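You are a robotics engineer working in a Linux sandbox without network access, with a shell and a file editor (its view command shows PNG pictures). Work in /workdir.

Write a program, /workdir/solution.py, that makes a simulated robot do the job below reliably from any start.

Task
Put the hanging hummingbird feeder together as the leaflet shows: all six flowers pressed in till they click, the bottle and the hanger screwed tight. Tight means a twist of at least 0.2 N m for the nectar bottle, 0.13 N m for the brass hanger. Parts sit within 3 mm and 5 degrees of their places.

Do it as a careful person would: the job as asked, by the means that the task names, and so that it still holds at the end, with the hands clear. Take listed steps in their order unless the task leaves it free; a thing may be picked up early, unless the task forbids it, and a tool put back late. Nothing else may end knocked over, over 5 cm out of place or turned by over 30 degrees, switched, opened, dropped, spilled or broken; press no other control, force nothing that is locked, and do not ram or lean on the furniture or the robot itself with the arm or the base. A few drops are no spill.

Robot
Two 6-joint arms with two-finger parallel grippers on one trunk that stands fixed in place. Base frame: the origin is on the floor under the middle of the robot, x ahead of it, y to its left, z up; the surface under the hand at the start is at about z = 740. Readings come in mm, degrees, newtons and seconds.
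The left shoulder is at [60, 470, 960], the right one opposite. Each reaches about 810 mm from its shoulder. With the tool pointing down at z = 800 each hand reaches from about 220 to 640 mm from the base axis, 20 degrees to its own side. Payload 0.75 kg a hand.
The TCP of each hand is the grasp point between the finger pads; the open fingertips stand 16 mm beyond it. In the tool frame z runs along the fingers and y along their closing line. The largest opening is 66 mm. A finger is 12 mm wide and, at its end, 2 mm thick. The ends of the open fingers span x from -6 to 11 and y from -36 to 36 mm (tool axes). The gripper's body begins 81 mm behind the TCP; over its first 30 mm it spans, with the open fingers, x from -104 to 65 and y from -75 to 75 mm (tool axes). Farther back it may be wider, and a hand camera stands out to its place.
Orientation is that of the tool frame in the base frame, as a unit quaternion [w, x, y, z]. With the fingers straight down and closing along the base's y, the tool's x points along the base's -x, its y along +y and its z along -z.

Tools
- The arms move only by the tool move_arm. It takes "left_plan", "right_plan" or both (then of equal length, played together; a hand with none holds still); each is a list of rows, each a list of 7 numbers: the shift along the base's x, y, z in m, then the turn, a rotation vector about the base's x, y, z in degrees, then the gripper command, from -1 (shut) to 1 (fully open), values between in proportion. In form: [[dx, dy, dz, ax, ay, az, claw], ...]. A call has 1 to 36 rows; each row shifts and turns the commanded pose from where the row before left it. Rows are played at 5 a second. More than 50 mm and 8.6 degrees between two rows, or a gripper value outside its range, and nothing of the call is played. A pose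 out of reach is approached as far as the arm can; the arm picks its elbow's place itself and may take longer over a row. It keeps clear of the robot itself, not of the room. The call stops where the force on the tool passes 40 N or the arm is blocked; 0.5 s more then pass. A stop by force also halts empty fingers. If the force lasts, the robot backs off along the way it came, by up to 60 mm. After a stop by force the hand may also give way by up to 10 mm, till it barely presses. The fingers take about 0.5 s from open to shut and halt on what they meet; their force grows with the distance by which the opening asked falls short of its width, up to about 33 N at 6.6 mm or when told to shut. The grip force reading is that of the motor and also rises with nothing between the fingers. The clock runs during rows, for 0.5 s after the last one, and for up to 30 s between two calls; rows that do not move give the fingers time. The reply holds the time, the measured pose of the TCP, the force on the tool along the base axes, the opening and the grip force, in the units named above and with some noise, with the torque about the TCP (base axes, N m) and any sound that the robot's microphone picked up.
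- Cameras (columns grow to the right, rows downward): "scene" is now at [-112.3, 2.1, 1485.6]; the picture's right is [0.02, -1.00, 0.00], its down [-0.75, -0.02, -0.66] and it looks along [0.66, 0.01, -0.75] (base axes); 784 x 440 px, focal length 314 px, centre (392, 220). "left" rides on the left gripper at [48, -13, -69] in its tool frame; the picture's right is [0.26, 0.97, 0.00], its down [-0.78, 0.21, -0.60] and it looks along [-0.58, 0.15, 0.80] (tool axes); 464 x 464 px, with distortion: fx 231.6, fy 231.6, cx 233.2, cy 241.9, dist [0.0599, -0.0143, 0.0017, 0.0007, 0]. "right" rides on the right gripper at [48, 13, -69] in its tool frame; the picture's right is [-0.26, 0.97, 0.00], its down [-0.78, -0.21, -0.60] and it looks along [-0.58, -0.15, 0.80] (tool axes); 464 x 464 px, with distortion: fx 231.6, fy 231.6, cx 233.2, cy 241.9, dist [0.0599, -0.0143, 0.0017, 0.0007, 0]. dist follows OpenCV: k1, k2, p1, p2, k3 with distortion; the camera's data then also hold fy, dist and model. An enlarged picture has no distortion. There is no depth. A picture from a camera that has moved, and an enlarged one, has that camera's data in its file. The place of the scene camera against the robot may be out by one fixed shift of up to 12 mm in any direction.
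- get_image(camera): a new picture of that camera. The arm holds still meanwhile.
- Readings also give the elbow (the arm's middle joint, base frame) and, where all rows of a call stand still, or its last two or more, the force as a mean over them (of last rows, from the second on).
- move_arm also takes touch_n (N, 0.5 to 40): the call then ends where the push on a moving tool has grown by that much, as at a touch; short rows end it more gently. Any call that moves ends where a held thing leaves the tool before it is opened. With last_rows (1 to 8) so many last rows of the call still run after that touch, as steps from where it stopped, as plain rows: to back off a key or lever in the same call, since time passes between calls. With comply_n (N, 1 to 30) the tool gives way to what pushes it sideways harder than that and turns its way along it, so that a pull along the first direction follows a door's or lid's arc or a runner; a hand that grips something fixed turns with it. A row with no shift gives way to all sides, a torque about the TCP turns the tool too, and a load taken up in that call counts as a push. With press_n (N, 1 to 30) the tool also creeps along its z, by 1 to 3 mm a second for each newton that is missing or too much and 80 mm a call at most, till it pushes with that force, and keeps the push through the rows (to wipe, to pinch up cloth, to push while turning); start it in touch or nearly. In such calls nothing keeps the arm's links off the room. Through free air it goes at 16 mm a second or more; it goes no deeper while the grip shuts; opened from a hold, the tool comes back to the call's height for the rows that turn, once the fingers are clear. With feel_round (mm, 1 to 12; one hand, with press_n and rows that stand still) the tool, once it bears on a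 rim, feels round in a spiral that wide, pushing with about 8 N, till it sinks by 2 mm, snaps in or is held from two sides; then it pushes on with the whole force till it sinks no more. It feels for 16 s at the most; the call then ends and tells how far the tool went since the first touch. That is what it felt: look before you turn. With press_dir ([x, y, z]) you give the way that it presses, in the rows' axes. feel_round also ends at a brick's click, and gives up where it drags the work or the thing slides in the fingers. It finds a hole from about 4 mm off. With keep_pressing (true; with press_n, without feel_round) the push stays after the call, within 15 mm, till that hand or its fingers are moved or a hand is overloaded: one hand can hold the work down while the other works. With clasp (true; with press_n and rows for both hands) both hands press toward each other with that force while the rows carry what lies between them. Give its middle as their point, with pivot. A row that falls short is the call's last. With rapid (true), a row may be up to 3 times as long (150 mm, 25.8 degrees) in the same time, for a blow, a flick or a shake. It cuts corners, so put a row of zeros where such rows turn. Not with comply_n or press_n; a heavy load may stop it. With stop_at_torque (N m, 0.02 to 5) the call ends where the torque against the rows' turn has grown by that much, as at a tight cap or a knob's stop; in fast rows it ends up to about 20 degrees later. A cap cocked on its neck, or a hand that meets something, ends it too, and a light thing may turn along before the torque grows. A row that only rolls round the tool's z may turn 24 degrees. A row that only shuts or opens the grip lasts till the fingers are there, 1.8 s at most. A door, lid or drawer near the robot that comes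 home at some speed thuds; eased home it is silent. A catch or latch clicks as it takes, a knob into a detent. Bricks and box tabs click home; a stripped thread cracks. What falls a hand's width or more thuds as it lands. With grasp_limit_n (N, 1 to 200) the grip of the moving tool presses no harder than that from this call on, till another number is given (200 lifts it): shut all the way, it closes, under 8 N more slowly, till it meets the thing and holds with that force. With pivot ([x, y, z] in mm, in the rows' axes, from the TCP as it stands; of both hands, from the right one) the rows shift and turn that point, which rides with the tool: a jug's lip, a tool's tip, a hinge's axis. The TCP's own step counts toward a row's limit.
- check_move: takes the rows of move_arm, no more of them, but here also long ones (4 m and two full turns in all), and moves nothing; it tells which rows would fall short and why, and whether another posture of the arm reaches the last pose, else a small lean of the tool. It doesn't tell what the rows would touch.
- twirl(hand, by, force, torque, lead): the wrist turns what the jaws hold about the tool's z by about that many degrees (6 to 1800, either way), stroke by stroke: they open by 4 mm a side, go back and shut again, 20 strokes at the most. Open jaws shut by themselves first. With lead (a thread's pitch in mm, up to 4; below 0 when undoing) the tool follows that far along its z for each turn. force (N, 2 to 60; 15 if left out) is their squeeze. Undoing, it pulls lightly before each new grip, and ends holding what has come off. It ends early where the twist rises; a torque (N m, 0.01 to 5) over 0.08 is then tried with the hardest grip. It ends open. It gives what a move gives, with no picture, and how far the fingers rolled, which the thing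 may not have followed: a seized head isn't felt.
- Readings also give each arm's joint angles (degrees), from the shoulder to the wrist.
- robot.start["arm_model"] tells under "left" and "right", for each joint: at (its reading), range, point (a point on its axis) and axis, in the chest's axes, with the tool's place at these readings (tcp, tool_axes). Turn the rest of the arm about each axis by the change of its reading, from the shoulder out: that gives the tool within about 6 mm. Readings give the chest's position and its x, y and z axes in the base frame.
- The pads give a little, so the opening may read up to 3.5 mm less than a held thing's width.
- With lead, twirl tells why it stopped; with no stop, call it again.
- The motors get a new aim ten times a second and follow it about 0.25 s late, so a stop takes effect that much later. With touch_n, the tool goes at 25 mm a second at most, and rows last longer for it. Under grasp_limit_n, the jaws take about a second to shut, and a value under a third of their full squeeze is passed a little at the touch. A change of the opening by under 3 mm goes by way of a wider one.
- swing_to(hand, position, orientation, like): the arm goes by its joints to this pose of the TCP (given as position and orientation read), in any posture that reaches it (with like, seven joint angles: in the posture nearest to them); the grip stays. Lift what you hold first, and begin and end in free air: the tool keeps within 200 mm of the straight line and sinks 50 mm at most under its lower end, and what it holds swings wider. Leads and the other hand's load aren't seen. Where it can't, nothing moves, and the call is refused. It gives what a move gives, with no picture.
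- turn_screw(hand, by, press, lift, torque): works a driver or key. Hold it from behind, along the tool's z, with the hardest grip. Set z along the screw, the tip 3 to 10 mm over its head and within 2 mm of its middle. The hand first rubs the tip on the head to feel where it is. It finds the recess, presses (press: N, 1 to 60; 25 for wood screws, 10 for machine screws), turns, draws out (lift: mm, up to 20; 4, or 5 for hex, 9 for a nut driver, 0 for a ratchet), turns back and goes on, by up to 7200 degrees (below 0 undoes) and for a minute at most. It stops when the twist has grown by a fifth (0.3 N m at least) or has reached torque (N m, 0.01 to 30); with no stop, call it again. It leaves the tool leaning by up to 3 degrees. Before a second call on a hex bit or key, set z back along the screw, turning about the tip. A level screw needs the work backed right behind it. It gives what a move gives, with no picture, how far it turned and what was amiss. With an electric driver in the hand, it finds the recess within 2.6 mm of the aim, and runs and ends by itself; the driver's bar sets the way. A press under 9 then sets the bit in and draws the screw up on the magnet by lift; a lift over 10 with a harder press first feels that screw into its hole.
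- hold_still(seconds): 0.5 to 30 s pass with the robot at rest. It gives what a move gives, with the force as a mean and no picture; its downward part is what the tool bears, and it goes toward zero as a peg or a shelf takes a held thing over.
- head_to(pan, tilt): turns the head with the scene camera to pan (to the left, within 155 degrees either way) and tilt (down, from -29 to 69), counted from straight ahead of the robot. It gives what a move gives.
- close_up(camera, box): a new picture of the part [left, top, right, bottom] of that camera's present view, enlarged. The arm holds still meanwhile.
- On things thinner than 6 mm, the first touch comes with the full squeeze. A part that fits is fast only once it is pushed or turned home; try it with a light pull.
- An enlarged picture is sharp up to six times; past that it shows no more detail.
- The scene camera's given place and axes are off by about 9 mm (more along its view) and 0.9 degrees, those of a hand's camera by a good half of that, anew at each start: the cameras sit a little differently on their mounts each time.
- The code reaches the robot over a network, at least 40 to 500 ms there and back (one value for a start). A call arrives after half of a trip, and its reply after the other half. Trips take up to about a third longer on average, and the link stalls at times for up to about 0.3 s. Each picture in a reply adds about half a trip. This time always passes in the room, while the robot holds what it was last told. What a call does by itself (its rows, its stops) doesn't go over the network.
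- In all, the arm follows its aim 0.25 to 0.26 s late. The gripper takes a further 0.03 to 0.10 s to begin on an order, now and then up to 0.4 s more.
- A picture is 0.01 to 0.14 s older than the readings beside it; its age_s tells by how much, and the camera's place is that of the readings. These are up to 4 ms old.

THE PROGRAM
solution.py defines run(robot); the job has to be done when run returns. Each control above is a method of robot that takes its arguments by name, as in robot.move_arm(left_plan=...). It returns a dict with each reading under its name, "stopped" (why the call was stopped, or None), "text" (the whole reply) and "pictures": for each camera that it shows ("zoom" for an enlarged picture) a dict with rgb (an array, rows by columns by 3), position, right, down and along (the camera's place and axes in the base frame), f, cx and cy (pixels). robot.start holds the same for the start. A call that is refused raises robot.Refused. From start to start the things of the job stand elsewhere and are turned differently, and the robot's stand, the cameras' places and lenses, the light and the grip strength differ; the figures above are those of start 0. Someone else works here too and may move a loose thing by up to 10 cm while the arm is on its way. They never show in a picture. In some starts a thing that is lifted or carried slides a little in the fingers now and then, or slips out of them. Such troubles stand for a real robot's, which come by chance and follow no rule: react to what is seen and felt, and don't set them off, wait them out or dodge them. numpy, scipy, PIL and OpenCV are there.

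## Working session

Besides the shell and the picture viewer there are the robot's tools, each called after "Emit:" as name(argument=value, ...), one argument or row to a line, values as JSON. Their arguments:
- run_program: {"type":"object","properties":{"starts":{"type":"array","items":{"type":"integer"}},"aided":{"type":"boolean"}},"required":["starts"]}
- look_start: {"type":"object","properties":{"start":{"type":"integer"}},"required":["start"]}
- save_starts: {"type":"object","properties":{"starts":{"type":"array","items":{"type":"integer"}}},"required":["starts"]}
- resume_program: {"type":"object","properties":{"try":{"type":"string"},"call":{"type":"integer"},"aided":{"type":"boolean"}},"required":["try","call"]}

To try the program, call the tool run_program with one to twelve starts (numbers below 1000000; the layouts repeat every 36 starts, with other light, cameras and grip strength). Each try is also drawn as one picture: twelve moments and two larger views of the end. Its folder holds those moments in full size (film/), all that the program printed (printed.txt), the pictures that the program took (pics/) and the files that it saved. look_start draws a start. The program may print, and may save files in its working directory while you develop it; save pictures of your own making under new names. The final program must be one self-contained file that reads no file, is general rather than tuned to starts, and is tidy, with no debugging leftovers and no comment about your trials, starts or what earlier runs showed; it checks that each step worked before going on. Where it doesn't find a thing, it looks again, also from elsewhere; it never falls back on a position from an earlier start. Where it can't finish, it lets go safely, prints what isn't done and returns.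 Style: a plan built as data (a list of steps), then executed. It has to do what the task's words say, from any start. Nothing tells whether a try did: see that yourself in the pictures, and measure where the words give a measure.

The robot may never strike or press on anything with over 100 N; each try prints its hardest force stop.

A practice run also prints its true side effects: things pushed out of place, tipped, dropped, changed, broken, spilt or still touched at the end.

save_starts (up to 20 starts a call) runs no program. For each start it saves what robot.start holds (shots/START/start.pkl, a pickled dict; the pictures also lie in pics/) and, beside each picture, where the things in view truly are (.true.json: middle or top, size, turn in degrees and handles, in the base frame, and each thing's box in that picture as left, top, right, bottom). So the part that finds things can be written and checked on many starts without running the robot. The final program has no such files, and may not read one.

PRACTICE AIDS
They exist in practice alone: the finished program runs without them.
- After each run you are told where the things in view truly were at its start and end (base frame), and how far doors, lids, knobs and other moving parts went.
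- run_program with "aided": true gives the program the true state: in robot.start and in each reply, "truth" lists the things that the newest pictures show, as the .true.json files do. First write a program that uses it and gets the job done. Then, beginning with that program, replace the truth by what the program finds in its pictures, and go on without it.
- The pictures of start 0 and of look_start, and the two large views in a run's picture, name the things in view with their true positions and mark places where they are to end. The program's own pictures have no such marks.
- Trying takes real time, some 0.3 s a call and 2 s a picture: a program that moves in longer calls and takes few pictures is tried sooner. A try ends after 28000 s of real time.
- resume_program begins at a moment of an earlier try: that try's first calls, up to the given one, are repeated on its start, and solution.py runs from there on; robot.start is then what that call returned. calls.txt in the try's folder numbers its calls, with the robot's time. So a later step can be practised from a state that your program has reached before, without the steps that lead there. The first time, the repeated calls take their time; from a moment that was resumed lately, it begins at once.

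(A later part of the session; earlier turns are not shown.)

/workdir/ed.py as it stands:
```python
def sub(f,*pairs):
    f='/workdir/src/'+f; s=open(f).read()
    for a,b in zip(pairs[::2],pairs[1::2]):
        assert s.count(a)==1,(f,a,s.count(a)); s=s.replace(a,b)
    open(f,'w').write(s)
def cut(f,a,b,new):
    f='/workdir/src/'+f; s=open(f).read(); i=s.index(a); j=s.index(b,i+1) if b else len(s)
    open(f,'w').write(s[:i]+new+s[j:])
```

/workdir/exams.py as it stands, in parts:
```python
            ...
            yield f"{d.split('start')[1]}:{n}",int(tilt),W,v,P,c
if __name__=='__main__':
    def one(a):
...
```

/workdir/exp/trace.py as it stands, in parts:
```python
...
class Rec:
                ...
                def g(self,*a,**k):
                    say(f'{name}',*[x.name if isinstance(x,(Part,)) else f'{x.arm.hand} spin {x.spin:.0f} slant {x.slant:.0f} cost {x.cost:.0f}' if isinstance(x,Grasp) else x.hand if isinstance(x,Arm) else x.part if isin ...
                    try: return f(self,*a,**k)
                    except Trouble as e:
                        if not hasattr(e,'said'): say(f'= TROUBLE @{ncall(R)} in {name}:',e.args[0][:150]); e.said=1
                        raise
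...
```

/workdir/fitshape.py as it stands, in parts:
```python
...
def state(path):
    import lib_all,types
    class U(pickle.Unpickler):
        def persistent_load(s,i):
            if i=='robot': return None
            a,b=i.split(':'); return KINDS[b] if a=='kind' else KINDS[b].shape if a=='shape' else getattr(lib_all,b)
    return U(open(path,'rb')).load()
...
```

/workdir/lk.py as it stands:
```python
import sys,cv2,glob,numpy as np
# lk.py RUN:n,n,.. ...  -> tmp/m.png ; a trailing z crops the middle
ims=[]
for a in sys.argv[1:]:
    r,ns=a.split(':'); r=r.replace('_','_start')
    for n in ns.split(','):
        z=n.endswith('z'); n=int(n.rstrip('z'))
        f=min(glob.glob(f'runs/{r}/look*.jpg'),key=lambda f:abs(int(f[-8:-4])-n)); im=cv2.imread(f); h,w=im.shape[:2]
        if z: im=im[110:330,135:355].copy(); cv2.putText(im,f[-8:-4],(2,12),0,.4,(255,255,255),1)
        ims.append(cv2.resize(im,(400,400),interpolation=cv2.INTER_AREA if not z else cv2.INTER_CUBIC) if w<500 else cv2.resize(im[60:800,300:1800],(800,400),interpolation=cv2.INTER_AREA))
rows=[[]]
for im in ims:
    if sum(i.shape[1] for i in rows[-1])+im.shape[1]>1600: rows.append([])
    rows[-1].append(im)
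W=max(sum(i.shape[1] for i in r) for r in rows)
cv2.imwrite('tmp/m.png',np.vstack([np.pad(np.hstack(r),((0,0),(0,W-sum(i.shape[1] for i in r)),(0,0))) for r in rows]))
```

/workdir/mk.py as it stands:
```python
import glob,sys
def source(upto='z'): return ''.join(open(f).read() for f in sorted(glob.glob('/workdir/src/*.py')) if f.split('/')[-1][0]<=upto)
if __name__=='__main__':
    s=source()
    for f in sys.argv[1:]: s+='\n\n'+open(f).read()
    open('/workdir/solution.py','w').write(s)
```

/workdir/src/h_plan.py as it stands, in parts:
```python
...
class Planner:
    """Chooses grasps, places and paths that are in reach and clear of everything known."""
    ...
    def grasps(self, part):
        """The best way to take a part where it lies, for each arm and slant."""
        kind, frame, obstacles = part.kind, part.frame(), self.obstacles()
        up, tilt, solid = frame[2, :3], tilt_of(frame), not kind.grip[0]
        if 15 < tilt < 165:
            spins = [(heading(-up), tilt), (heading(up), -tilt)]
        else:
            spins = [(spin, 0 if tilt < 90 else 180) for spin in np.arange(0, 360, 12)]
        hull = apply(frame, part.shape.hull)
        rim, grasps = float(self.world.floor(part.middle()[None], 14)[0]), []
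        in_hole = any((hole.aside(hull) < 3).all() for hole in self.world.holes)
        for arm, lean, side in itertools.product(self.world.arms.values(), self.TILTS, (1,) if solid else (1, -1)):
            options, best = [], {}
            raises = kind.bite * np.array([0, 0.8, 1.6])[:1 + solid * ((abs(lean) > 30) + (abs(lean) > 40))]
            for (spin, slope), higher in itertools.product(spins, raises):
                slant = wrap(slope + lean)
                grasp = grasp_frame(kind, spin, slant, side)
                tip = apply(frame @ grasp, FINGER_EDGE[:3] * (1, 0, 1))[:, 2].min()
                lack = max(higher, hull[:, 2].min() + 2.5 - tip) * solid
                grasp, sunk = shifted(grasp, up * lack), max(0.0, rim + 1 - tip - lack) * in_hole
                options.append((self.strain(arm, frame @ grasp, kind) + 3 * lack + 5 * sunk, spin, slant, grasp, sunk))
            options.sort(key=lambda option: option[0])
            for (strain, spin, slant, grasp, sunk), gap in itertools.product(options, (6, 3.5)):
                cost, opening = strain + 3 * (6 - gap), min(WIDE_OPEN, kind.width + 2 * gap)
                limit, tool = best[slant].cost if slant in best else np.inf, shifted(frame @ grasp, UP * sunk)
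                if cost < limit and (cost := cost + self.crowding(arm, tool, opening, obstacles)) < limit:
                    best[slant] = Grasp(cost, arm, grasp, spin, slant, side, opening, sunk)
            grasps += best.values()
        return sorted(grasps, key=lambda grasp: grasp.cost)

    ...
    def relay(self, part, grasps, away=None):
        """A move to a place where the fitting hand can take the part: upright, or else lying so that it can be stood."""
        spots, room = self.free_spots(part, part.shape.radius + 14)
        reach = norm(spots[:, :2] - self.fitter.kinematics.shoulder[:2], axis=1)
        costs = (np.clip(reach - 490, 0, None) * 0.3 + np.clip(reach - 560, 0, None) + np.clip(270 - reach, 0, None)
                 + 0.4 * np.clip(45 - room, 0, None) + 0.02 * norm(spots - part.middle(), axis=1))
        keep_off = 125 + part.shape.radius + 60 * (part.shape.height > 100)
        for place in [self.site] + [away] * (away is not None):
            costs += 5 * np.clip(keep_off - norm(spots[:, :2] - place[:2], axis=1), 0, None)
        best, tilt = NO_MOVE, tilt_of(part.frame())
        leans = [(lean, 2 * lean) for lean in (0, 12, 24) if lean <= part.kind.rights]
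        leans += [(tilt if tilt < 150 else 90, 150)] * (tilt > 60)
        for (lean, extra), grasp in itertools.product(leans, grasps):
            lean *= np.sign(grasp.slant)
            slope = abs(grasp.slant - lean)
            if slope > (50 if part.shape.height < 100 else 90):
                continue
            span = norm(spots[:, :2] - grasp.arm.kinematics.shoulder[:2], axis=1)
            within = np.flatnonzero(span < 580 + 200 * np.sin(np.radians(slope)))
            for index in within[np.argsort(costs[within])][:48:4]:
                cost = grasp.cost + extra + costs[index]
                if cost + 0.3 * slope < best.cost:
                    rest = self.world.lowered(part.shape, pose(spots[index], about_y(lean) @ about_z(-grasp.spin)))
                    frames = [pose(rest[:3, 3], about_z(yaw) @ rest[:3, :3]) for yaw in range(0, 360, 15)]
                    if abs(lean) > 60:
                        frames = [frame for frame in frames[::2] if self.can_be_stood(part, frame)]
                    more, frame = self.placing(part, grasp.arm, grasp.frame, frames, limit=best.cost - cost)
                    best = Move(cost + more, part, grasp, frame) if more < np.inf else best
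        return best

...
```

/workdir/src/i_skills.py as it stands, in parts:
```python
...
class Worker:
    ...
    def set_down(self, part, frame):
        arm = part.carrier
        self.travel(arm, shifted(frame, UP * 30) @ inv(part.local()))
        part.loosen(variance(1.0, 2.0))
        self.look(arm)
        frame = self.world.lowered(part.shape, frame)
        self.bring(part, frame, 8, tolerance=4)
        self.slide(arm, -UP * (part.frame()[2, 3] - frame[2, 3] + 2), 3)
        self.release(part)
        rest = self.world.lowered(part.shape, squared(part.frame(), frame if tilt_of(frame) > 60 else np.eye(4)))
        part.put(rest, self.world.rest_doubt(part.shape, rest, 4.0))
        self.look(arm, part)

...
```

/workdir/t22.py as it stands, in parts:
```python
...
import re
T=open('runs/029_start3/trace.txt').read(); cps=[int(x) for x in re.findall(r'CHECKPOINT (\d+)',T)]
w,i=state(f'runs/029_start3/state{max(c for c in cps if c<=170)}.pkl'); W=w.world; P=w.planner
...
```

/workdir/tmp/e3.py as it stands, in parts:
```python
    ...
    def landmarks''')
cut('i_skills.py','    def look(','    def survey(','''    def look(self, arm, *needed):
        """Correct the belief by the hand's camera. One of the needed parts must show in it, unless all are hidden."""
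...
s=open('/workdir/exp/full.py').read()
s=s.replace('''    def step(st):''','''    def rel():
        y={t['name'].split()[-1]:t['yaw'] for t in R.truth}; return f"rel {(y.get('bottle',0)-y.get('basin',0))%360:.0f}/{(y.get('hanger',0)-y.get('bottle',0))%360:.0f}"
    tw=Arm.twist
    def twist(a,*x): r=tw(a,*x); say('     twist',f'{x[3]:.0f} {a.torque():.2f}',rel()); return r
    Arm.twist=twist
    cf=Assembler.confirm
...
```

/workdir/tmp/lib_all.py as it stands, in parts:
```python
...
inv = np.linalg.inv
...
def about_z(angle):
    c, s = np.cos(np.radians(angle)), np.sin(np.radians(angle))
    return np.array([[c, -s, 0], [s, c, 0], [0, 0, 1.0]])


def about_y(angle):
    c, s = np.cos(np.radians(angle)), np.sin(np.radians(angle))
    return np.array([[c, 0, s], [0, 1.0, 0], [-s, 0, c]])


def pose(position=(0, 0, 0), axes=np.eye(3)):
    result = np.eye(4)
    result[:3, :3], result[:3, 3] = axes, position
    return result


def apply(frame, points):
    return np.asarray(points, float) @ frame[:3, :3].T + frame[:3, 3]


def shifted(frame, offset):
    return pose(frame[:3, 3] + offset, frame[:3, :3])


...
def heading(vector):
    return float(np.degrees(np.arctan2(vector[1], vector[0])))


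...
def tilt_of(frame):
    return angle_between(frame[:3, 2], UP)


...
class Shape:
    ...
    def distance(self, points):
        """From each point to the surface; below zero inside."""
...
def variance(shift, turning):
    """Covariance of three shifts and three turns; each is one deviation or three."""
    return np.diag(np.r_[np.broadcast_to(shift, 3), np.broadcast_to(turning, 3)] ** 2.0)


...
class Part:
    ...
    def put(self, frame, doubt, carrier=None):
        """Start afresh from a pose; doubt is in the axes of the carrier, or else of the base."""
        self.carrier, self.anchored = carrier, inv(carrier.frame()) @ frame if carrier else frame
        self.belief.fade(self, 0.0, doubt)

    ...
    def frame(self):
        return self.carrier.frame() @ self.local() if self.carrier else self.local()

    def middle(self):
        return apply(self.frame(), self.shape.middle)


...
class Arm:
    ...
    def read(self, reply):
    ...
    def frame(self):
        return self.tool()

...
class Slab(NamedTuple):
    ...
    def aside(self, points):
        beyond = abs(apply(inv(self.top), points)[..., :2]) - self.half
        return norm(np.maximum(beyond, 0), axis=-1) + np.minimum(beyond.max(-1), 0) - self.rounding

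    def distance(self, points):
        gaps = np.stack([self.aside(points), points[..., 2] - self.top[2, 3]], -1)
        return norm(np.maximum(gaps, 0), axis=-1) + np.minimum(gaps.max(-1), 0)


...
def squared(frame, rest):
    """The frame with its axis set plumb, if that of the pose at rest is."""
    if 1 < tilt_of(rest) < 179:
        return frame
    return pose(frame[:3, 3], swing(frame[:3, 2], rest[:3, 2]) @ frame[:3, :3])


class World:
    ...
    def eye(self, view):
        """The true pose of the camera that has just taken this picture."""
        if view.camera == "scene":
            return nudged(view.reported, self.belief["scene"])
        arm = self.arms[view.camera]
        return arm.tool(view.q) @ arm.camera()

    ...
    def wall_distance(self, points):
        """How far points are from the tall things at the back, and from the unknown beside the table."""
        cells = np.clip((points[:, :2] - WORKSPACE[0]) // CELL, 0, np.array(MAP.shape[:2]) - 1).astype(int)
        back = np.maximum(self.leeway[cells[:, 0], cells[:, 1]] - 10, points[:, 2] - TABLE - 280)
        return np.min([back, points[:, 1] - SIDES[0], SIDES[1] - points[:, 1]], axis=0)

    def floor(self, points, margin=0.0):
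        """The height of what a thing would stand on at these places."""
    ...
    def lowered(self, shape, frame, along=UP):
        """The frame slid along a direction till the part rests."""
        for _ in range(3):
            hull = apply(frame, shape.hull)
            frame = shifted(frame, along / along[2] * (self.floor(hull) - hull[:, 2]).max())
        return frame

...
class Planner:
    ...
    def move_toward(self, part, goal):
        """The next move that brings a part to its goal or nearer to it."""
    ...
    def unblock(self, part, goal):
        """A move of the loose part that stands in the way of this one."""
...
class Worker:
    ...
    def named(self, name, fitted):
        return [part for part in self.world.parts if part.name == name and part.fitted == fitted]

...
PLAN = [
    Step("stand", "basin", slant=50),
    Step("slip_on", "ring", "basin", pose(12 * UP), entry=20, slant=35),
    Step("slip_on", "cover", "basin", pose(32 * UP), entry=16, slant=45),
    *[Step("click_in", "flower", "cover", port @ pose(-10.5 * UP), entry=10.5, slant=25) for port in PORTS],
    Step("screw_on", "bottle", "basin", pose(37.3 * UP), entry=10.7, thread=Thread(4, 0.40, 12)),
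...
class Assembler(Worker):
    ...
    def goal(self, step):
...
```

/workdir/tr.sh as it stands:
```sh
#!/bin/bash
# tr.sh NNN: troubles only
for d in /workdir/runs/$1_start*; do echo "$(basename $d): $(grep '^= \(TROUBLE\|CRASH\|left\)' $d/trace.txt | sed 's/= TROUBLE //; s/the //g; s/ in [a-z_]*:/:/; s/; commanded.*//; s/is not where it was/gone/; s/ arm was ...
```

```bash
cd /workdir && cat > t23.py <<'EOF'
from fitshape import *
import re,lib_all,multiprocessing as mp
def chain(a):
    run,name,tilt,seed=a; rng=np.random.default_rng(seed); d='runs/'+run.replace('_','_start')
    cps=re.findall(r'CHECKPOINT (\d+) (\w+)',open(d+'/trace.txt').read()); cp=[c for c,n in cps if n==name][0]
    w,i=state(f'{d}/state{cp}.pkl'); W=w.world; P=w.planner; goal=w.goal(lib_all.PLAN[i])
    L=w.named(name,False); p=L[rng.integers(len(L))]; home=p.middle()
    for _ in range(300):
        a=rng.uniform(0,360); at=home+about_z(a)@(rng.uniform(50,100),0,0)
        f=pose(at,about_z(rng.uniform(0,360))@about_y(tilt)@about_z(rng.uniform(0,72))); f=W.lowered(p.shape,shifted(f,at-apply(f,p.shape.middle)))
        h=apply(f,p.shape.hull)
        if np.ptp(W.floor(h))<1 and h[:,0].min()>215 and all(o is p or o.shape.distance(apply(inv(o.frame()),h)).min()>3 for o in W.parts): break
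    p.put(f,variance(1,1)); o=[f'{run} {name} {tilt} {np.round(p.middle()[:2]).astype(int)} h{heading(f[:3,2]):.0f}']
    for _ in range(6):
        m=P.move_toward(p,goal)
        if not m.part: m=P.unblock(p,goal)
        if not m.part: o.append('STUCK'); break
        o.append(f"{'' if m.part is p else m.part.name}{m.grasp.arm.hand[0]}{m.grasp.slant:.0f}")
        if m.stop is None: break
        m.part.put(W.lowered(m.part.shape,lib_all.squared(m.stop,m.stop if tilt_of(m.stop)>60 else np.eye(4))),variance(1,1))
    else: o.append('LOOP')
    return ' '.join(o)
if __name__=='__main__':
    runs=['029_0','029_2','029_6','028_4','028_9','028_11','028_8','026_7','026_15','026_12']
    J=[(r,n,t,k*100+j) for k,r in enumerate(runs) for j,(n,t) in enumerate([('flower',47),('flower',90),('flower',180),('flower',90),('hanger',111),('hanger',111),('moat',90),('bottle',90)])]
    with mp.Pool(2) as p: R=p.map(chain,J,1)
    print(len(R),'chains'); print('\n'.join(r for r in R if 'STUCK' in r or 'LOOP' in r or len(r.split(' h')[-1].split())>4))
EOF
time python3 t23.py
```

```text
multiprocessing.pool.RemoteTraceback: 
"""
Traceback (most recent call last):
  File "/workdir/t23.py", line 7, in chain
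    L=w.named(name,False); p=L[rng.integers(len(L))]; home=p.middle()
                               ~~~~~~~~~~~~^^^^^^^^
  File "numpy/random/_generator.pyx", line 677, in numpy.random._generator.Generator.integers
  File "numpy/random/_bounded_integers.pyx", line 1334, in numpy.random._bounded_integers._rand_int64
ValueError: high <= 0
"""

The above exception was the direct cause of the following exception:

Traceback (most recent call last):
  File "/workdir/t23.py", line 26, in <module>
    with mp.Pool(2) as p: R=p.map(chain,J,1)
                            ~~~~~^^^^^^^^^^^
ValueError: high <= 0

real	4m37.412s
user	9m7.050s
sys	0m0.300s
```

```bash
cd /workdir && sed -i "s/    L=w.named(name,False); p=/    L=w.named(name,False)\n    if not L: return f'{run} {name} STUCK unknown'\n    p=/" t23.py && time python3 t23.py
```

```text
80 chains
029_0 hanger 111 [ 749 -108] h-9 STUCK
029_0 moat 90 [ 757 -172] h-117 STUCK
029_2 flower 90 [ 594 -176] h131 STUCK
029_2 moat 90 [711 201] h44 STUCK
029_6 flower 180 [ 429 -145] h-59 STUCK
028_4 hanger STUCK unknown
028_4 hanger STUCK unknown
028_9 flower 90 [644 -49] h-38 STUCK
028_11 flower 90 [492  10] h132 STUCK
028_8 bottle 90 [ 709 -115] h80 STUCK
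026_15 hanger STUCK unknown
026_15 hanger STUCK unknown
026_12 flower 47 [667  95] h58 STUCK
real	4m0.096s
user	7m54.775s
sys	0m0.248s
```

```bash
cd /workdir && cat > tmp/e.py <<'EOF'
from ed import *
sub('h_plan.py', '''            spins = [(heading(-up), tilt), (heading(up), -tilt)]
''', '''            spins = [(heading(-way * up) + roll, way * tilt) for way in (1, -1) for roll in (0, 14, -14, 28, -28)]
''')
EOF
PYTHONPATH=. python3 tmp/e.py && python3 mk.py exp/trace.py exp/full.py && python3 -c "import dv" && cat > t24.py <<'EOF'
import t23
from t23 import *
runs=['029_0','029_2','029_6','028_4','028_9','028_11','028_8','026_7','026_15','026_12']
K=[('flower',47),('flower',90),('flower',180),('flower',90),('hanger',111),('hanger',111),('moat',90),('bottle',90)]
want=[(0,4),(0,5),(0,6),(1,1),(1,3),(1,6),(2,2),(4,1),(4,3),(5,1),(5,3),(6,7),(9,0)]
mt=lib_all.Planner.move_toward
def dbg(P,p,goal):
    m=mt(P,p,goal)
    if not m.part and P.ignored is None:
        W=P.world; G=P.grasps(p); near=sorted((round(o.shape.distance(apply(inv(o.frame()),p.middle()[None]))[0]),o.name) for o in W.parts if o is not p)[:2]
        print('   ',p.name,np.round(p.middle()),'grasps',[(g.arm.hand[0],round(g.slant),round(g.cost)) for g in G][:6],near,'slabs',[(round(s.aside(p.middle())),round(s.top[2,3]-740)) for s in W.slabs if -20<s.aside(p.middle())<40],'wall',W.wall_distance(p.middle()[None]).round(),flush=True)
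    return m
lib_all.Planner.move_toward=dbg
with mp.Pool(2) as p: R=p.map(chain,[(runs[k],*K[j],k*100+j) for k,j in want],1)
print('\n'.join(R))
EOF
time python3 t24.py
```

```text
    hanger [ 749. -108.  756.] grasps [] [(310, 'ring'), (335, 'basin')] slabs [] wall [101.]
    moat [ 757. -172.  766.] grasps [] [(107, 'hanger'), (365, 'ring')] slabs [] wall [92.]
    moat [711. 201. 766.] grasps [] [(140, 'ring'), (167, 'basin')] slabs [] wall [90.]
    flower [ 429. -145.  758.] grasps [('r', -180, 17), ('r', 168, 25), ('r', -168, 27), ('r', -156, 38), ('r', 156, 41), ('r', -146, 55)] [(107, 'flower'), (121, 'flower')] slabs [(12, 21)] wall [337.]
    flower [644. -49. 752.] grasps [] [(160, 'flower'), (163, 'flower')] slabs [] wall [41.]
    flower [492.  10. 760.] grasps [] [(49, 'flower'), (76, 'hanger')] slabs [] wall [174.]
    bottle [ 709. -115.  769.] grasps [] [(210, 'moat'), (264, 'ring')] slabs [] wall [29.]
    flower [667.  95. 748.] grasps [] [(179, 'moat'), (188, 'bottle')] slabs [] wall [56.]
029_0 hanger 111 [ 749 -108] h-9 STUCK
029_0 hanger 111 [ 709 -167] h-174 r-62 l0
029_0 moat 90 [ 757 -172] h-117 STUCK
029_2 flower 90 [ 594 -176] h131 r-46 l0
029_2 flower 90 [340 285] h-50 l-41 l0
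029_2 moat 90 [711 201] h44 STUCK
029_6 flower 180 [ 429 -145] h-59 STUCK
028_9 flower 90 [464  90] h-52 l90 l-41 l0
028_9 flower 90 [644 -49] h-38 STUCK
028_11 flower 90 [ 315 -290] h-159 r-90 l-41 l0
028_11 flower 90 [492  10] h132 STUCK
028_8 bottle 90 [ 709 -115] h80 STUCK
026_12 flower 47 [667  95] h58 STUCK
real	1m12.542s
user	2m17.264s
sys	0m0.127s
```

```bash
cd /workdir && cat > tmp/e.py <<'EOF'
from ed import *
sub('h_plan.py', '''        leans += [(tilt if tilt < 150 else 90, 150)] * (tilt > 60)
''', '''        leans += [(90, 150)] * (tilt > 150) + [(tilt, 100 + tilt)] * (tilt > 30)
''', 'if abs(lean) > 60:', 'if abs(lean) > 30:')
sub('i_skills.py', 'frame if tilt_of(frame) > 60 else', 'frame if tilt_of(frame) > 30 else')
EOF
PYTHONPATH=. python3 tmp/e.py && sed -i 's/Q.append(f.{a\[2\]}:{x\[0\]:.2f}.)/Q.append(f"{a[2]}:{x[0]*x[2].support**2:.2f}")/' exp/trace.py && python3 mk.py exp/trace.py exp/full.py && python3 -c "import dv" && sed -i 's/>60 else/>30 else/' t23.py && sed -i 's/^want=.*/want=[(2,2),(1,1),(4,1),(3,2),(5,2)]/' t24.py && python3 t24.py
```

```text
029_6 flower 180 [ 429 -145] h-59 r-180 l-131 l-41 l0
029_2 flower 90 [ 594 -176] h131 r-46 l0
028_9 flower 90 [464  90] h-52 l90 l-41 l0
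028_4 flower 180 [236 261] h-105 l-126 l-46 l0
028_11 flower 180 [374  -2] h168 l-131 l-41 l0
```

Emit:
run_program(
  starts=[3,13,14,16,17,18,19],
  aided=true,
)

```text
start 3: the program ran to its end; ended at 1555 s after 729 calls; force stops 0; side effects: none; picture: runs/030_start3/film.png
truly, at the start (base frame, mm): feeder basin middle [429.0, 295.0, 764.0], turned -100.0 degrees; perch ring middle [349.0, 539.0, 763.0], turned -84.0 degrees; feeder cover middle [290.0, 101.0, 758.0], turned -112.0 degrees; ant moat middle [590.0, 33.0, 753.0], turned -21.0 degrees; feeder flower middle [294.0, -176.0, 749.0], turned -90.0 degrees; feeder flower middle [415.0, 138.0, 749.0], turned 90.0 degrees; feeder flower middle [386.0, -20.0, 758.0], turned -175.0 degrees; feeder flower middle [465.0, 128.0, 749.0], turned -138.0 degrees; feeder flower middle [284.0, 212.0, 749.0], turned -159.0 degrees; feeder flower middle [321.0, -14.0, 758.0], turned -159.0 degrees; nectar bottle middle [407.0, -85.0, 830.0], turned -49.0 degrees; brass hanger middle [532.0, -104.0, 750.0], turned -84.0 degrees; right feeder parts board middle [360.0, -5.0, 752.0], turned -90.0 degrees; left feeder parts board middle [349.0, 539.0, 749.0], turned -84.0 degrees; feeder leaflet middle [763.0, 209.0, 873.0], turned -85.0 degrees
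truly, at the end (base frame, mm): feeder basin middle [422.0, 273.0, 764.0], turned -139.0 degrees; perch ring middle [422.0, 271.0, 756.0], turned -159.0 degrees; feeder cover middle [421.0, 273.0, 781.0], turned -121.0 degrees; ant moat middle [421.0, 273.0, 913.0], turned 108.0 degrees; feeder flower middle [444.0, 311.0, 776.0], turned -31.0 degrees; feeder flower middle [377.0, 274.0, 776.0], turned 123.0 degrees; feeder flower middle [443.0, 234.0, 776.0], turned -119.0 degrees; feeder flower middle [399.0, 235.0, 776.0], turned -2.0 degrees; feeder flower middle [400.0, 312.0, 776.0], turned 178.0 degrees; feeder flower middle [465.0, 272.0, 776.0], turned -153.0 degrees; nectar bottle middle [422.0, 273.0, 858.0], turned 87.0 degrees; brass hanger middle [422.0, 273.0, 947.0], turned -28.0 degrees; left feeder parts board middle [349.0, 539.0, 749.0], turned -84.0 degrees
moat onto bottle: the moat is not where it was
moat onto bottle: the moat is not where it was
moat onto bottle: the moat is not where it was

start 13: the program ran to its end; ended at 1543 s after 745 calls; force stops 0; side effects: none; picture: runs/030_start13/film.png
truly, at the start (base frame, mm): feeder basin middle [404.0, 212.0, 764.0], turned 166.0 degrees; perch ring middle [401.0, 454.0, 763.0], turned -83.0 degrees; feeder cover middle [348.0, -16.0, 758.0], turned -61.0 degrees; ant moat middle [528.0, 60.0, 753.0], turned -114.0 degrees; feeder flower middle [278.0, -255.0, 749.0], turned -90.0 degrees; feeder flower middle [556.0, -72.0, 749.0], turned 76.0 degrees; feeder flower middle [346.0, -263.0, 749.0], turned 126.0 degrees; feeder flower middle [529.0, -30.0, 758.0], turned 91.0 degrees; feeder flower middle [449.0, -240.0, 749.0], turned -54.0 degrees;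 feeder flower middle [263.0, -156.0, 749.0], turned -27.0 degrees; nectar bottle middle [556.0, -190.0, 821.0], turned 158.0 degrees; brass hanger middle [438.0, -157.0, 770.0], turned -114.0 degrees; right feeder parts board middle [410.0, -105.0, 752.0], turned -90.0 degrees
truly, at the end (base frame, mm): feeder basin middle [409.0, 196.0, 764.0], turned 120.0 degrees; perch ring middle [409.0, 195.0, 756.0], turned -168.0 degrees; feeder cover middle [409.0, 196.0, 781.0], turned -72.0 degrees; ant moat middle [409.0, 197.0, 913.0], turned 35.0 degrees; feeder flower middle [439.0, 229.0, 776.0], turned -133.0 degrees; feeder flower middle [366.0, 205.0, 776.0], turned -172.0 degrees; feeder flower middle [453.0, 187.0, 776.0], turned 19.0 degrees; feeder flower middle [396.0, 238.0, 776.0], turned 143.0 degrees; feeder flower middle [423.0, 154.0, 776.0], turned 121.0 degrees; feeder flower middle [380.0, 163.0, 776.0], turned -47.0 degrees; nectar bottle middle [409.0, 196.0, 858.0], turned -73.0 degrees; brass hanger middle [409.0, 196.0, 947.0], turned 101.0 degrees; left feeder parts board middle [401.0, 454.0, 749.0], turned -83.0 degrees

start 14: the program ran to its end; ended at 1766 s after 834 calls; force stops 0; side effects: none; picture: runs/030_start14/film.png
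truly, at the start (base frame, mm): feeder basin middle [621.0, 143.0, 764.0], turned -155.0 degrees; perch ring middle [480.0, 405.0, 763.0], turned -83.0 degrees; feeder cover middle [404.0, -55.0, 758.0], turned -90.0 degrees; ant moat middle [549.0, -133.0, 762.0], turned 14.0 degrees; feeder flower middle [365.0, -261.0, 749.0], turned 155.0 degrees; feeder flower middle [613.0, -142.0, 749.0], turned 178.0 degrees; feeder flower middle [294.0, -127.0, 749.0], turned -95.0 degrees; feeder flower middle [555.0, -196.0, 758.0], turned 54.0 degrees; feeder flower middle [514.0, -281.0, 749.0], turned 114.0 degrees; feeder flower middle [442.0, 37.0, 749.0], turned 91.0 degrees; nectar bottle middle [321.0, 114.0, 821.0], turned 34.0 degrees; brass hanger middle [623.0, -88.0, 761.0], turned -123.0 degrees; right feeder parts board middle [460.0, -105.0, 752.0], turned -90.0 degrees; left feeder parts board middle [480.0, 405.0, 749.0], turned -83.0 degrees
truly, at the end (base frame, mm): feeder basin middle [430.0, 151.0, 764.0], turned 121.0 degrees; perch ring middle [430.0, 150.0, 756.0], turned -142.0 degrees; feeder cover middle [430.0, 150.0, 781.0], turned 84.0 degrees; ant moat middle [429.0, 151.0, 913.0], turned 61.0 degrees; feeder flower middle [389.0, 132.0, 776.0], turned 143.0 degrees; feeder flower middle [465.0, 124.0, 776.0], turned -153.0 degrees; feeder flower middle [470.0, 167.0, 776.0], turned 15.0 degrees; feeder flower middle [434.0, 194.0, 776.0], turned 119.0 degrees; feeder flower middle [394.0, 176.0, 776.0], turned -30.0 degrees; feeder flower middle [425.0, 106.0, 776.0], turned -149.0 degrees; nectar bottle middle [430.0, 151.0, 858.0], turned 121.0 degrees; brass hanger middle [430.0, 151.0, 947.0], turned 93.0 degrees; left feeder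 parts board middle [480.0, 405.0, 749.0], turned -83.0 degrees
flower onto cover: the flower cannot be brought to its place as it is held
flower onto cover: the flower cannot be brought to its place as it is held

start 16: the program ran to its end; ended at 1569 s after 727 calls; force stops 0; side effects: none; picture: runs/030_start16/film.png
truly, at the start (base frame, mm): feeder basin middle [540.0, 202.0, 764.0], turned 71.0 degrees; perch ring middle [503.0, 444.0, 763.0], turned -83.0 degrees; feeder cover middle [404.0, -55.0, 758.0], turned -90.0 degrees; ant moat middle [392.0, -307.0, 753.0], turned -10.0 degrees; feeder flower middle [487.0, -218.0, 758.0], turned 96.0 degrees; feeder flower middle [287.0, -245.0, 749.0], turned -93.0 degrees; feeder flower middle [612.0, -210.0, 749.0], turned -146.0 degrees; feeder flower middle [316.0, -5.0, 749.0], turned 98.0 degrees; feeder flower middle [385.0, 68.0, 749.0], turned 155.0 degrees; feeder flower middle [319.0, 93.0, 749.0], turned 151.0 degrees; nectar bottle middle [623.0, -40.0, 821.0], turned -142.0 degrees; brass hanger middle [494.0, -62.0, 770.0], turned 85.0 degrees; right feeder parts board middle [460.0, -105.0, 752.0], turned -90.0 degrees; red sock middle [695.0, -303.0, 748.0], its own corners (two of the hem, then the upper outer ends) [[553.0, -271.0, 752.0], [689.0, -369.0, 748.0], [846.0, -291.0, 751.0], [818.0, -243.0, 756.0]], the middle of its top edge [666.0, -299.0, 746.0], 100% lying open; red sock middle [694.0, -299.0, 742.0], its own corners (two of the hem, then the upper outer ends) [[552.0, -267.0, 744.0], [689.0, -366.0, 742.0], [847.0, -288.0, 743.0], [817.0, -236.0, 745.0]], the middle of its top edge [666.0, -295.0, 741.0], 100% lying open
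truly, at the end (base frame, mm): feeder basin middle [464.0, 197.0, 764.0], turned 36.0 degrees; perch ring middle [463.0, 197.0, 756.0], turned 160.0 degrees; feeder cover middle [463.0, 197.0, 781.0], turned -139.0 degrees; ant moat middle [463.0, 197.0, 913.0], turned 5.0 degrees; feeder flower middle [430.0, 168.0, 776.0], turned -134.0 degrees; feeder flower middle [473.0, 154.0, 777.0], turned 60.0 degrees; feeder flower middle [422.0, 211.0, 776.0], turned 73.0 degrees; feeder flower middle [496.0, 226.0, 776.0], turned 77.0 degrees; feeder flower middle [455.0, 240.0, 776.0], turned 120.0 degrees; nectar bottle middle [464.0, 197.0, 858.0], turned -82.0 degrees; brass hanger middle [464.0, 197.0, 947.0], turned -134.0 degrees; left feeder parts board middle [503.0, 444.0, 749.0], turned -83.0 degrees
hanger onto bottle: the hanger is not where it was

start 17: the program ran to its end; ended at 1667 s after 722 calls; force stops 0; side effects: none; picture: runs/030_start17/film.png
truly, at the start (base frame, mm): feeder basin middle [591.0, 186.0, 764.0], turned 140.0 degrees; perch ring middle [471.0, 444.0, 763.0], turned -96.0 degrees; feeder cover middle [404.0, -55.0, 758.0], turned -90.0 degrees; ant moat middle [319.0, 112.0, 753.0], turned 78.0 degrees; feeder flower middle [606.0, -55.0, 749.0], turned -28.0 degrees; feeder flower middle [370.0, -246.0, 749.0], turned -85.0 degrees; feeder flower middle [316.0, -188.0, 749.0], turned -167.0 degrees; feeder flower middle [621.0, -121.0, 749.0], turned 103.0 degrees; feeder flower middle [580.0, -204.0, 758.0], turned -144.0 degrees; feeder flower middle [554.0, 20.0, 749.0], turned 65.0 degrees; nectar bottle middle [410.0, 69.0, 821.0], turned -112.0 degrees; brass hanger middle [466.0,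 -270.0, 761.0], turned 82.0 degrees; right feeder parts board middle [460.0, -105.0, 752.0], turned -90.0 degrees; left feeder parts board middle [471.0, 444.0, 749.0], turned -96.0 degrees
truly, at the end (base frame, mm): feeder basin middle [478.0, 197.0, 764.0], turned 156.0 degrees; perch ring middle [478.0, 197.0, 756.0], turned -172.0 degrees; feeder cover middle [479.0, 197.0, 781.0], turned -112.0 degrees; ant moat middle [479.0, 198.0, 913.0], turned 105.0 degrees; feeder flower middle [452.0, 232.0, 776.0], turned 120.0 degrees; feeder flower middle [523.0, 203.0, 776.0], turned -145.0 degrees; feeder flower middle [506.0, 163.0, 776.0], turned 155.0 degrees; feeder flower middle [436.0, 191.0, 776.0], turned -93.0 degrees; feeder flower middle [463.0, 157.0, 776.0], turned 83.0 degrees; feeder flower middle [496.0, 238.0, 776.0], turned -165.0 degrees; nectar bottle middle [478.0, 197.0, 858.0], turned -33.0 degrees; brass hanger middle [478.0, 197.0, 947.0], turned 84.0 degrees; left feeder parts board middle [471.0, 444.0, 749.0], turned -96.0 degrees

start 18: the program ran to its end; ended at 1238 s after 602 calls; force stops 0; side effects: none; picture: runs/030_start18/film.png
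truly, at the start (base frame, mm): feeder basin middle [509.0, 345.0, 764.0], turned 82.0 degrees; perch ring middle [378.0, 604.0, 763.0], turned -90.0 degrees; feeder cover middle [354.0, 95.0, 758.0], turned -90.0 degrees; ant moat middle [525.0, -5.0, 762.0], turned -26.0 degrees; feeder flower middle [263.0, 17.0, 749.0], turned -173.0 degrees; feeder flower middle [298.0, 190.0, 749.0], turned 25.0 degrees; feeder flower middle [341.0, -123.0, 749.0], turned -138.0 degrees; feeder flower middle [586.0, 15.0, 749.0], turned -80.0 degrees; feeder flower middle [384.0, 295.0, 749.0], turned 144.0 degrees; feeder flower middle [267.0, -52.0, 749.0], turned -68.0 degrees; nectar bottle middle [359.0, 375.0, 821.0], turned -71.0 degrees; brass hanger middle [447.0, -65.0, 770.0], turned -159.0 degrees; right feeder parts board middle [410.0, 45.0, 752.0], turned -90.0 degrees; left feeder parts board middle [378.0, 604.0, 749.0], turned -90.0 degrees; feeder leaflet middle [782.0, 258.0, 873.0], turned -79.0 degrees; red sock middle [645.0, -153.0, 748.0], its own corners (two of the hem, then the upper outer ends) [[503.0, -121.0, 752.0], [639.0, -219.0, 748.0], [796.0, -141.0, 751.0], [768.0, -93.0, 756.0]], the middle of its top edge [616.0, -149.0, 746.0], 100% lying open
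truly, at the end (base frame, mm): feeder basin middle [514.0, 348.0, 764.0], turned 31.0 degrees; perch ring middle [514.0, 349.0, 756.0], turned -170.0 degrees; feeder cover middle [515.0, 348.0, 781.0], turned -106.0 degrees; ant moat middle [515.0, 348.0, 913.0], turned 128.0 degrees; feeder flower middle [502.0, 305.0, 776.0], turned 58.0 degrees; feeder flower middle [485.0, 379.0, 776.0], turned 23.0 degrees; feeder flower middle [558.0, 358.0, 776.0], turned -64.0 degrees; feeder flower middle [472.0, 337.0, 776.0], turned 24.0 degrees; feeder flower middle [527.0, 390.0, 776.0], turned 120.0 degrees; feeder flower middle [545.0, 316.0, 776.0], turned -111.0 degrees; nectar bottle middle [514.0, 348.0, 858.0], turned 10.0 degrees; brass hanger middle [514.0, 348.0, 947.0], turned -21.0 degrees; left feeder parts board middle [378.0, 604.0, 749.0], turned -90.0 degrees
cover onto basin: the cover is not where it was

start 19: the program ran to its end; ended at 1161 s after 587 calls; force stops 0; side effects: none; picture: runs/030_start19/film.png
truly, at the start (base frame, mm): feeder basin middle [338.0, 319.0, 764.0], turned -26.0 degrees; perch ring middle [388.0, 618.0, 763.0], turned -82.0 degrees; feeder cover middle [312.0, 102.0, 758.0], turned 12.0 degrees; ant moat middle [449.0, -172.0, 753.0], turned 22.0 degrees; feeder flower middle [294.0, 202.0, 749.0], turned 175.0 degrees; feeder flower middle [432.0, -56.0, 758.0], turned -32.0 degrees; feeder flower middle [347.0, -119.0, 749.0], turned -70.0 degrees; feeder flower middle [243.0, -24.0, 749.0], turned -143.0 degrees; feeder flower middle [450.0, 63.0, 758.0], turned -4.0 degrees; feeder flower middle [491.0, 19.0, 758.0], turned 144.0 degrees; nectar bottle middle [487.0, 201.0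, 821.0], turned -13.0 degrees; brass hanger middle [525.0, -42.0, 770.0], turned 18.0 degrees; right feeder parts board middle [410.0, 45.0, 752.0], turned -90.0 degrees
truly, at the end (base frame, mm): feeder basin middle [331.0, 330.0, 764.0], turned -68.0 degrees; perch ring middle [332.0, 330.0, 756.0], turned 167.0 degrees; feeder cover middle [331.0, 329.0, 781.0], turned -11.0 degrees; ant moat middle [331.0, 330.0, 913.0], turned 67.0 degrees; feeder flower middle [317.0, 371.0, 776.0], turned 153.0 degrees; feeder flower middle [374.0, 321.0, 776.0], turned -32.0 degrees; feeder flower middle [360.0, 363.0, 776.0], turned 58.0 degrees; feeder flower middle [345.0, 288.0, 776.0], turned 121.0 degrees; feeder flower middle [288.0, 338.0, 776.0], turned 73.0 degrees; feeder flower middle [302.0, 296.0, 776.0], turned -130.0 degrees; nectar bottle middle [331.0, 330.0, 858.0], turned 105.0 degrees; brass hanger middle [331.0, 330.0, 947.0], turned -139.0 degrees; left feeder parts board middle [388.0, 618.0, 749.0], turned -82.0 degrees
moat onto bottle: the moat is not where it was
```

```bash
cd /workdir; ./tr.sh 030; grep '^= flower ok' runs/030_start16/trace.txt | tail -2; grep -c snap runs/030_start16/trace.txt; for s in 3 13 14 16 17 18 19; do echo -n "$s: snaps $(grep -c 'heard.*snap\|heard.*click' runs/030_start$s/trace.txt) "; grep -B1 -A12 '     twist' runs/030_start$s/trace.txt | grep 'twist\|after' | grep -B1 after | tr -s ' ' | tr '\n' ' '; grep -h 'leant\|crack\|thud' runs/030_start$s/trace.txt | cut -c1-20,80-200 | head -3; echo; done; grep -n 'TROUBLE' -B7 runs/030_start3/trace.txt | grep -v ' #' | cut -c1-150
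```

```text
030_start13: = left [] cpu 297;
030_start14: @168: flower cannot be brought to its place as it is held;@298: flower cannot be brought to its place as it is held;= left [] cpu 349;
030_start16: @694: hanger gone;= left [] cpu 266;
030_start17: = left [] cpu 294;
030_start18: @48: cover gone;= left [] cpu 230;
030_start19: @388: moat gone;= left [] cpu 217;
030_start3: @438: moat gone;@500: moat gone;@515: moat gone;= left [] cpu 285;
= flower ok 231-298 r43z776t0 r44z776t0 r44z776t0 r43z776t0 r45z776t0
= flower ok 298-353 r44z776t0 r44z776t0 r45z776t0 r43z776t0 r44z776t0 r44z776t0
6
3: snaps 6  twist 12 0.69 rel 226/269  after rel 226/272 --  twist 8 0.43 rel 226/246  after rel 226/245 
13: snaps 6  twist 9 0.97 rel 167/313  after rel 167/316 --  twist 8 0.33 rel 167/174  after rel 167/174 
14: snaps 6  twist 12 0.75 rel 1/110  after rel 0/113 --  twist 10 0.32 rel 0/333  after rel 0/332 
16: snaps 6  twist 9 0.50 rel 241/124  after rel 241/125 --  twist 8 0.35 rel 242/308  after rel 242/308 
17: snaps 5  twist 9 0.55 rel 171/113  after rel 171/114 --  twist 8 0.26 rel 171/118  after rel 171/117 
18: snaps 6  twist 12 0.78 rel 339/180  after rel 340/183 --  twist 8 0.31 rel 339/329  after rel 339/329 
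19: snaps 6  twist 9 0.64 rel 172/266  after rel 172/268 --  twist 10 0.33 rel 172/117  after rel 173/116 
682-slip_on moat @435 cpu 199
683-examine moat @435 cpu 199
684-pick moat left spin 132 slant -34 cost 32 @435 cpu 201
687-  look#438 l moa
688-       moa [18.9,63.4,0.0] tilt 0.3/0
689:= TROUBLE @438 in pick: the moat is not where it was
--
770-release moat bottle @497 cpu 226
773-confirm moat  left @499 cpu 226
774-  look#500 l RIN BOT moa FLO FLO FLO FLO
775-       bot [-6.0,5.9,0.2] tilt 0.0/0 | moa [-6.1,5.9,1.7] tilt 0.0/0
776:= TROUBLE @500 in confirm: the moat is not where it was
--
787-       rin [-5.5,6.1,0.4] tilt 0.0/0 | bot [-6.8,5.0,0.2] tilt 0.0/0 | bas [-6.2,5.3,0.0] tilt 0.0/0 | cov [-5.3,6.1,0.5] tilt 0.1/0
788-slip_on moat @513 cpu 232
789-examine moat @513 cpu 232
790-pick moat left spin 216 slant 0 cost 1 @513 cpu 233
792-  look#515 l RIN BOT moa FLO FLO FLO FLO
793-       bot [-6.5,5.3,0.2] tilt 0.0/0 | moa [-6.4,5.3,1.9] tilt 0.4/0
794:= TROUBLE @515 in pick: the moat is not where it was
```

```bash
cd /workdir && grep -n 'poke' -B12 -A14 runs/030_start17/trace.txt | grep -v '^[0-9]*-       ' | cut -c1-210 | head -40; for s in 13 14 18; do grep '     twist' runs/030_start$s/trace.txt | awk '{printf "%s:%s ",$2,$3}' | cut -c1-420; echo; done; grep -n 'TROUBLE' -B9 runs/030_start14/trace.txt | cut -c1-130; python3 lk.py 030_3:500,515,497,530
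```

```text
182-    #123 move_ l rows 3  tcp [461.6,251.4,807.9] F [0.0,0.0,1.0] T 0.02 open 20.9 
183-    #124 move_ l rows 3  tcp [462.2,251.4,807.4] F [0.0,-1.0,2.0] T -0.05 open 20.9 
184-  look#125 l RIN COV FLO*
186-    #126 move_ l rows 16 {'press_n': 10, 'feel_round': 3} tcp [463.0,250.7,790.8] F [-1.0,0.0,5.0] T 0.01 open 20.9 the left went: [-0.4, 0.1, -0.7] stopped in row 12: it sank and bears again, or is held fr
187-    #127 move_ l rows 4 {'press_n': 1} tcp [463.0,250.7,791.1] F [-5.0,2.0,1.0] T -0.01 open 20.9 
188-  look#128 l RIN COV FLO*
190-   height 0.3 entry 10.5 true r44z776t1
191-release flower cover @128 cpu 62
192-    #129 move_ l rows 2  tcp [462.8,250.3,791.3] F [-2.0,2.0,0.0] T 0.01 open 32.0 
193-    #130 move_ l rows 5  tcp [470.8,239.3,820.7] F [-1.0,1.0,-1.0] T 0.02 open 32.0 
194:poke flower  left @130 cpu 62
195-  look#131 l RIN COV FLO
197-    #132 move_ l rows 2  tcp [471.3,238.6,821.6] F [-2.0,1.0,-2.0] T -0.02 open 0.0 
198-    #133 move_ l rows 4  tcp [462.5,250.7,800.8] F [5.0,-3.0,-2.0] T 0.02 open 0.0 
199-    #134 move_ l rows 3  tcp [464.3,249.9,806.2] F [5.0,-4.0,-2.0] T 0.02 open 0.0 
200-    #135 move_ l rows 10 {'press_n': 12} tcp [468.4,248.2,799.9] F [-4.0,1.0,15.0] T 0.01 open 0.0 
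201-    #136 move_ l rows 10 {'press_n': 22} tcp [468.7,248.2,799.7] F [-5.0,2.0,24.0] T -0.00 open 0.0 
202-    #137 move_ l rows 4  tcp [465.8,249.7,811.9] F [1.0,-0.0,-2.0] T 0.00 open 0.0 
203-    #138 move_ l rows 2  tcp [465.1,249.6,813.0] F [0.0,-1.0,-1.0] T 0.01 open 65.9 
204-confirm flower  left  @138 cpu 63
205-  look#139 l RIN COV FLO
207-   height 0.5 entry 10.5 true r44z776t0
208-= flower ok 98-139 r44z776t0
--
426-    #287 move_ l rows 3  tcp [502.6,182.0,804.6] F [-2.0,2.0,0.0] T -0.01 open 20.9 
427-    #288 move_ l rows 3  tcp [505.4,180.5,806.6] F [-4.0,4.0,2.0] T -0.00 open 20.9 
428-  look#289 l RIN COV FLO FLO*
430-    #290 move_ l rows 16 {'press_n': 10, 'feel_round': 3} tcp [501.1,180.2,792.4] F [0.0,-0.0,6.0] T -0.01 open 20.9 the left went: [-7.8, 1.6, -6.9] stopped in row 16: it sank and bears again, or is held f
431-    #291 move_ l rows 4 {'press_n': 1} tcp [501.1,180.3,792.5] F [2.0,-1.0,3.0] T -0.02 open 20.9 
432-  look#292 l RIN COV FLO FLO*
434-   height 3.1 entry 10.5 true r44z778t1
435-release flower cover @292 cpu 149
436-    #293 move_ l rows 2  tcp [501.2,180.9,792.7] F [1.0,-0.0,0.0] T -0.00 open 32.8 
437-    #294 move_ l rows 5  tcp [500.8,180.6,824.3] F [-0.0,2.0,-2.0] T -0.01 open 32.8 
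438:poke flower  left @294 cpu 149
439-  look#295 l RIN FLO FLO FLO FLO
441-    #296 move_ l rows 2  tcp [501.5,180.2,826.4] F [-1.0,1.0,-1.0] T 0.02 open 0.0 
442-    #297 move_ l rows 4  tcp [502.7,180.9,809.1] F [-2.0,2.0,1.0] T 0.01 open 0.0 
443-    #298 move_ l rows 10 {'press_n': 12} tcp [505.3,179.5,800.4] F [-4.0,3.0,16.0] T -0.03 open 0.0 heard: snap
444-    #299 move_ l rows 4  tcp [501.4,182.0,816.5] F [-1.0,-0.0,-3.0] T -0.02 open 0.0 
3:0.04 3:0.08 9:0.01 3:0.04 3:0.06 3:0.11 9:0.08 3:0.06 3:0.07 3:0.07 3:0.05 3:0.10 9:0.04 3:0.03 3:0.07 3:0.11 9:0.09 3:0.15 9:0.09 3:0.08 9:0.01 3:0.05 3:0.03 3:0.07 3:0.03 3:0.04 3:0.04 3:0.01 3:0.09 9:0.12 12:0.07 3:0.07 3:0.05 3:0.05 3:0.04 3:0.05 3:0.05 3:0.09 9:0.10 3:0.03 3:0.16 9:0.40 12:0.06 3:0.65 9:0.97 3:0.01 3:0.04 3:0.01 3:0.04 3:0.01 3:0.03 3:-0.02 3:-0.01 3:0.03 3:0.01 3:0.00 3:-0.01 3:0.03 3:0.03 3:

3:0.04 3:0.04 3:0.06 3:0.04 3:0.07 3:0.08 9:0.07 3:0.05 3:0.06 3:0.05 3:0.05 3:0.08 9:0.04 3:-0.02 3:0.07 3:0.06 3:0.08 9:0.03 3:0.03 3:0.05 3:0.02 3:0.05 3:0.06 3:-0.02 3:0.09 9:0.05 3:0.05 3:0.13 9:0.04 3:0.09 9:0.01 3:0.05 3:0.03 3:0.06 3:0.04 3:0.03 3:0.12 9:0.05 3:0.10 9:0.09 3:0.13 9:0.25 12:0.75 3:0.02 3:0.02 3:-0.01 3:0.04 3:0.04 3:0.04 3:0.03 3:0.04 3:0.02 3:0.05 3:0.03 3:0.05 3:0.02 3:0.03 3:0.06 3:0.06 3:0

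3:0.06 3:0.05 3:0.04 3:0.03 3:0.07 3:0.09 9:0.05 3:0.03 3:0.04 3:0.01 3:0.03 3:0.02 3:0.01 3:0.03 3:0.06 3:0.09 9:0.11 12:0.04 3:0.06 3:0.08 9:-0.00 3:0.02 3:-0.03 3:0.03 3:0.01 3:0.04 3:0.06 3:0.06 3:0.06 3:0.10 9:0.08 3:0.08 9:-0.00 3:0.01 3:0.05 3:0.02 3:0.07 3:0.07 3:0.09 9:0.05 3:0.36 9:0.39 12:0.78 3:0.07 3:0.03 3:0.03 3:0.01 3:-0.01 3:0.03 3:0.04 3:0.04 3:-0.01 3:0.03 3:0.00 3:-0.01 3:0.00 3:0.03 3:0.04 3:0.03

242-       bot [5.8,0.9,-2.0] tilt 0.4/0 | flo [6.7,2.5,-0.0] tilt 0.2/0
243-    #163 move_ l rows 2  tcp [300.1,32.8,790.4] F [-2.0,4.0,1.0] T -0.00 open 34.0 
244-    #164 move_ l rows 4  tcp [302.1,38.5,773.1] F [-0.0,0.0,1.0] T -0.02 open 34.0 
245-    #165 move_ l rows 3  tcp [303.1,43.3,762.9] F [1.0,-2.0,0.0] T 0.04 open 34.0 
246-    #166 move_ l rows 2  tcp [303.1,43.7,761.9] F [1.0,-4.0,9.0] T -0.02 open 20.8 
247-    #167 move_ l rows 5  tcp [303.5,41.7,804.4] F [-1.0,0.0,-2.0] T 0.04 open 20.8 
248-  look#168 l RIN BOT FLO FLO*
249-       bot [5.8,1.0,-2.1] tilt 0.3/0 | flo [5.8,0.4,-0.5] tilt 1.1/0
250-hover flower  @168 cpu 96
251:= TROUBLE @168 in hover: the flower cannot be brought to its place as it is held
--
428-  look#294 l RIN FLO* FLO
429-       rin [6.9,2.3,0.6] tilt 0.0/0 | flo [7.0,1.7,-0.8] tilt 1.0/3 | flo [7.5,1.6,-0.2] tilt 0.1/0
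430-    #295 move_ l rows 16 {'press_n': 10, 'feel_round': 3} tcp [432.4,192.9,798.3] F [4.0,-0.0,14.0] T 0.02 open 20.8 the left 
431-    #296 move_ l rows 4 {'press_n': 1} tcp [429.6,192.7,798.3] F [4.0,-3.0,2.0] T -0.00 open 20.8 
432-  look#297 l RIN COV FLO* flo
433-       rin [6.8,2.5,0.6] tilt 0.0/0 | cov [7.5,1.8,0.2] tilt 0.1/0 | flo [7.2,1.7,-0.9] tilt 2.6/4 | flo [10.2,3.1,-0.1] tilt 
434-   height 8.7 entry 10.5 true r37z785t4
435-    #298 move_ l rows 3  tcp [424.6,192.7,808.2] F [1.0,0.0,-2.0] T 0.00 open 20.8 
436-hover flower  @298 cpu 175
437:= TROUBLE @298 in hover: the flower cannot be brought to its place as it is held
```

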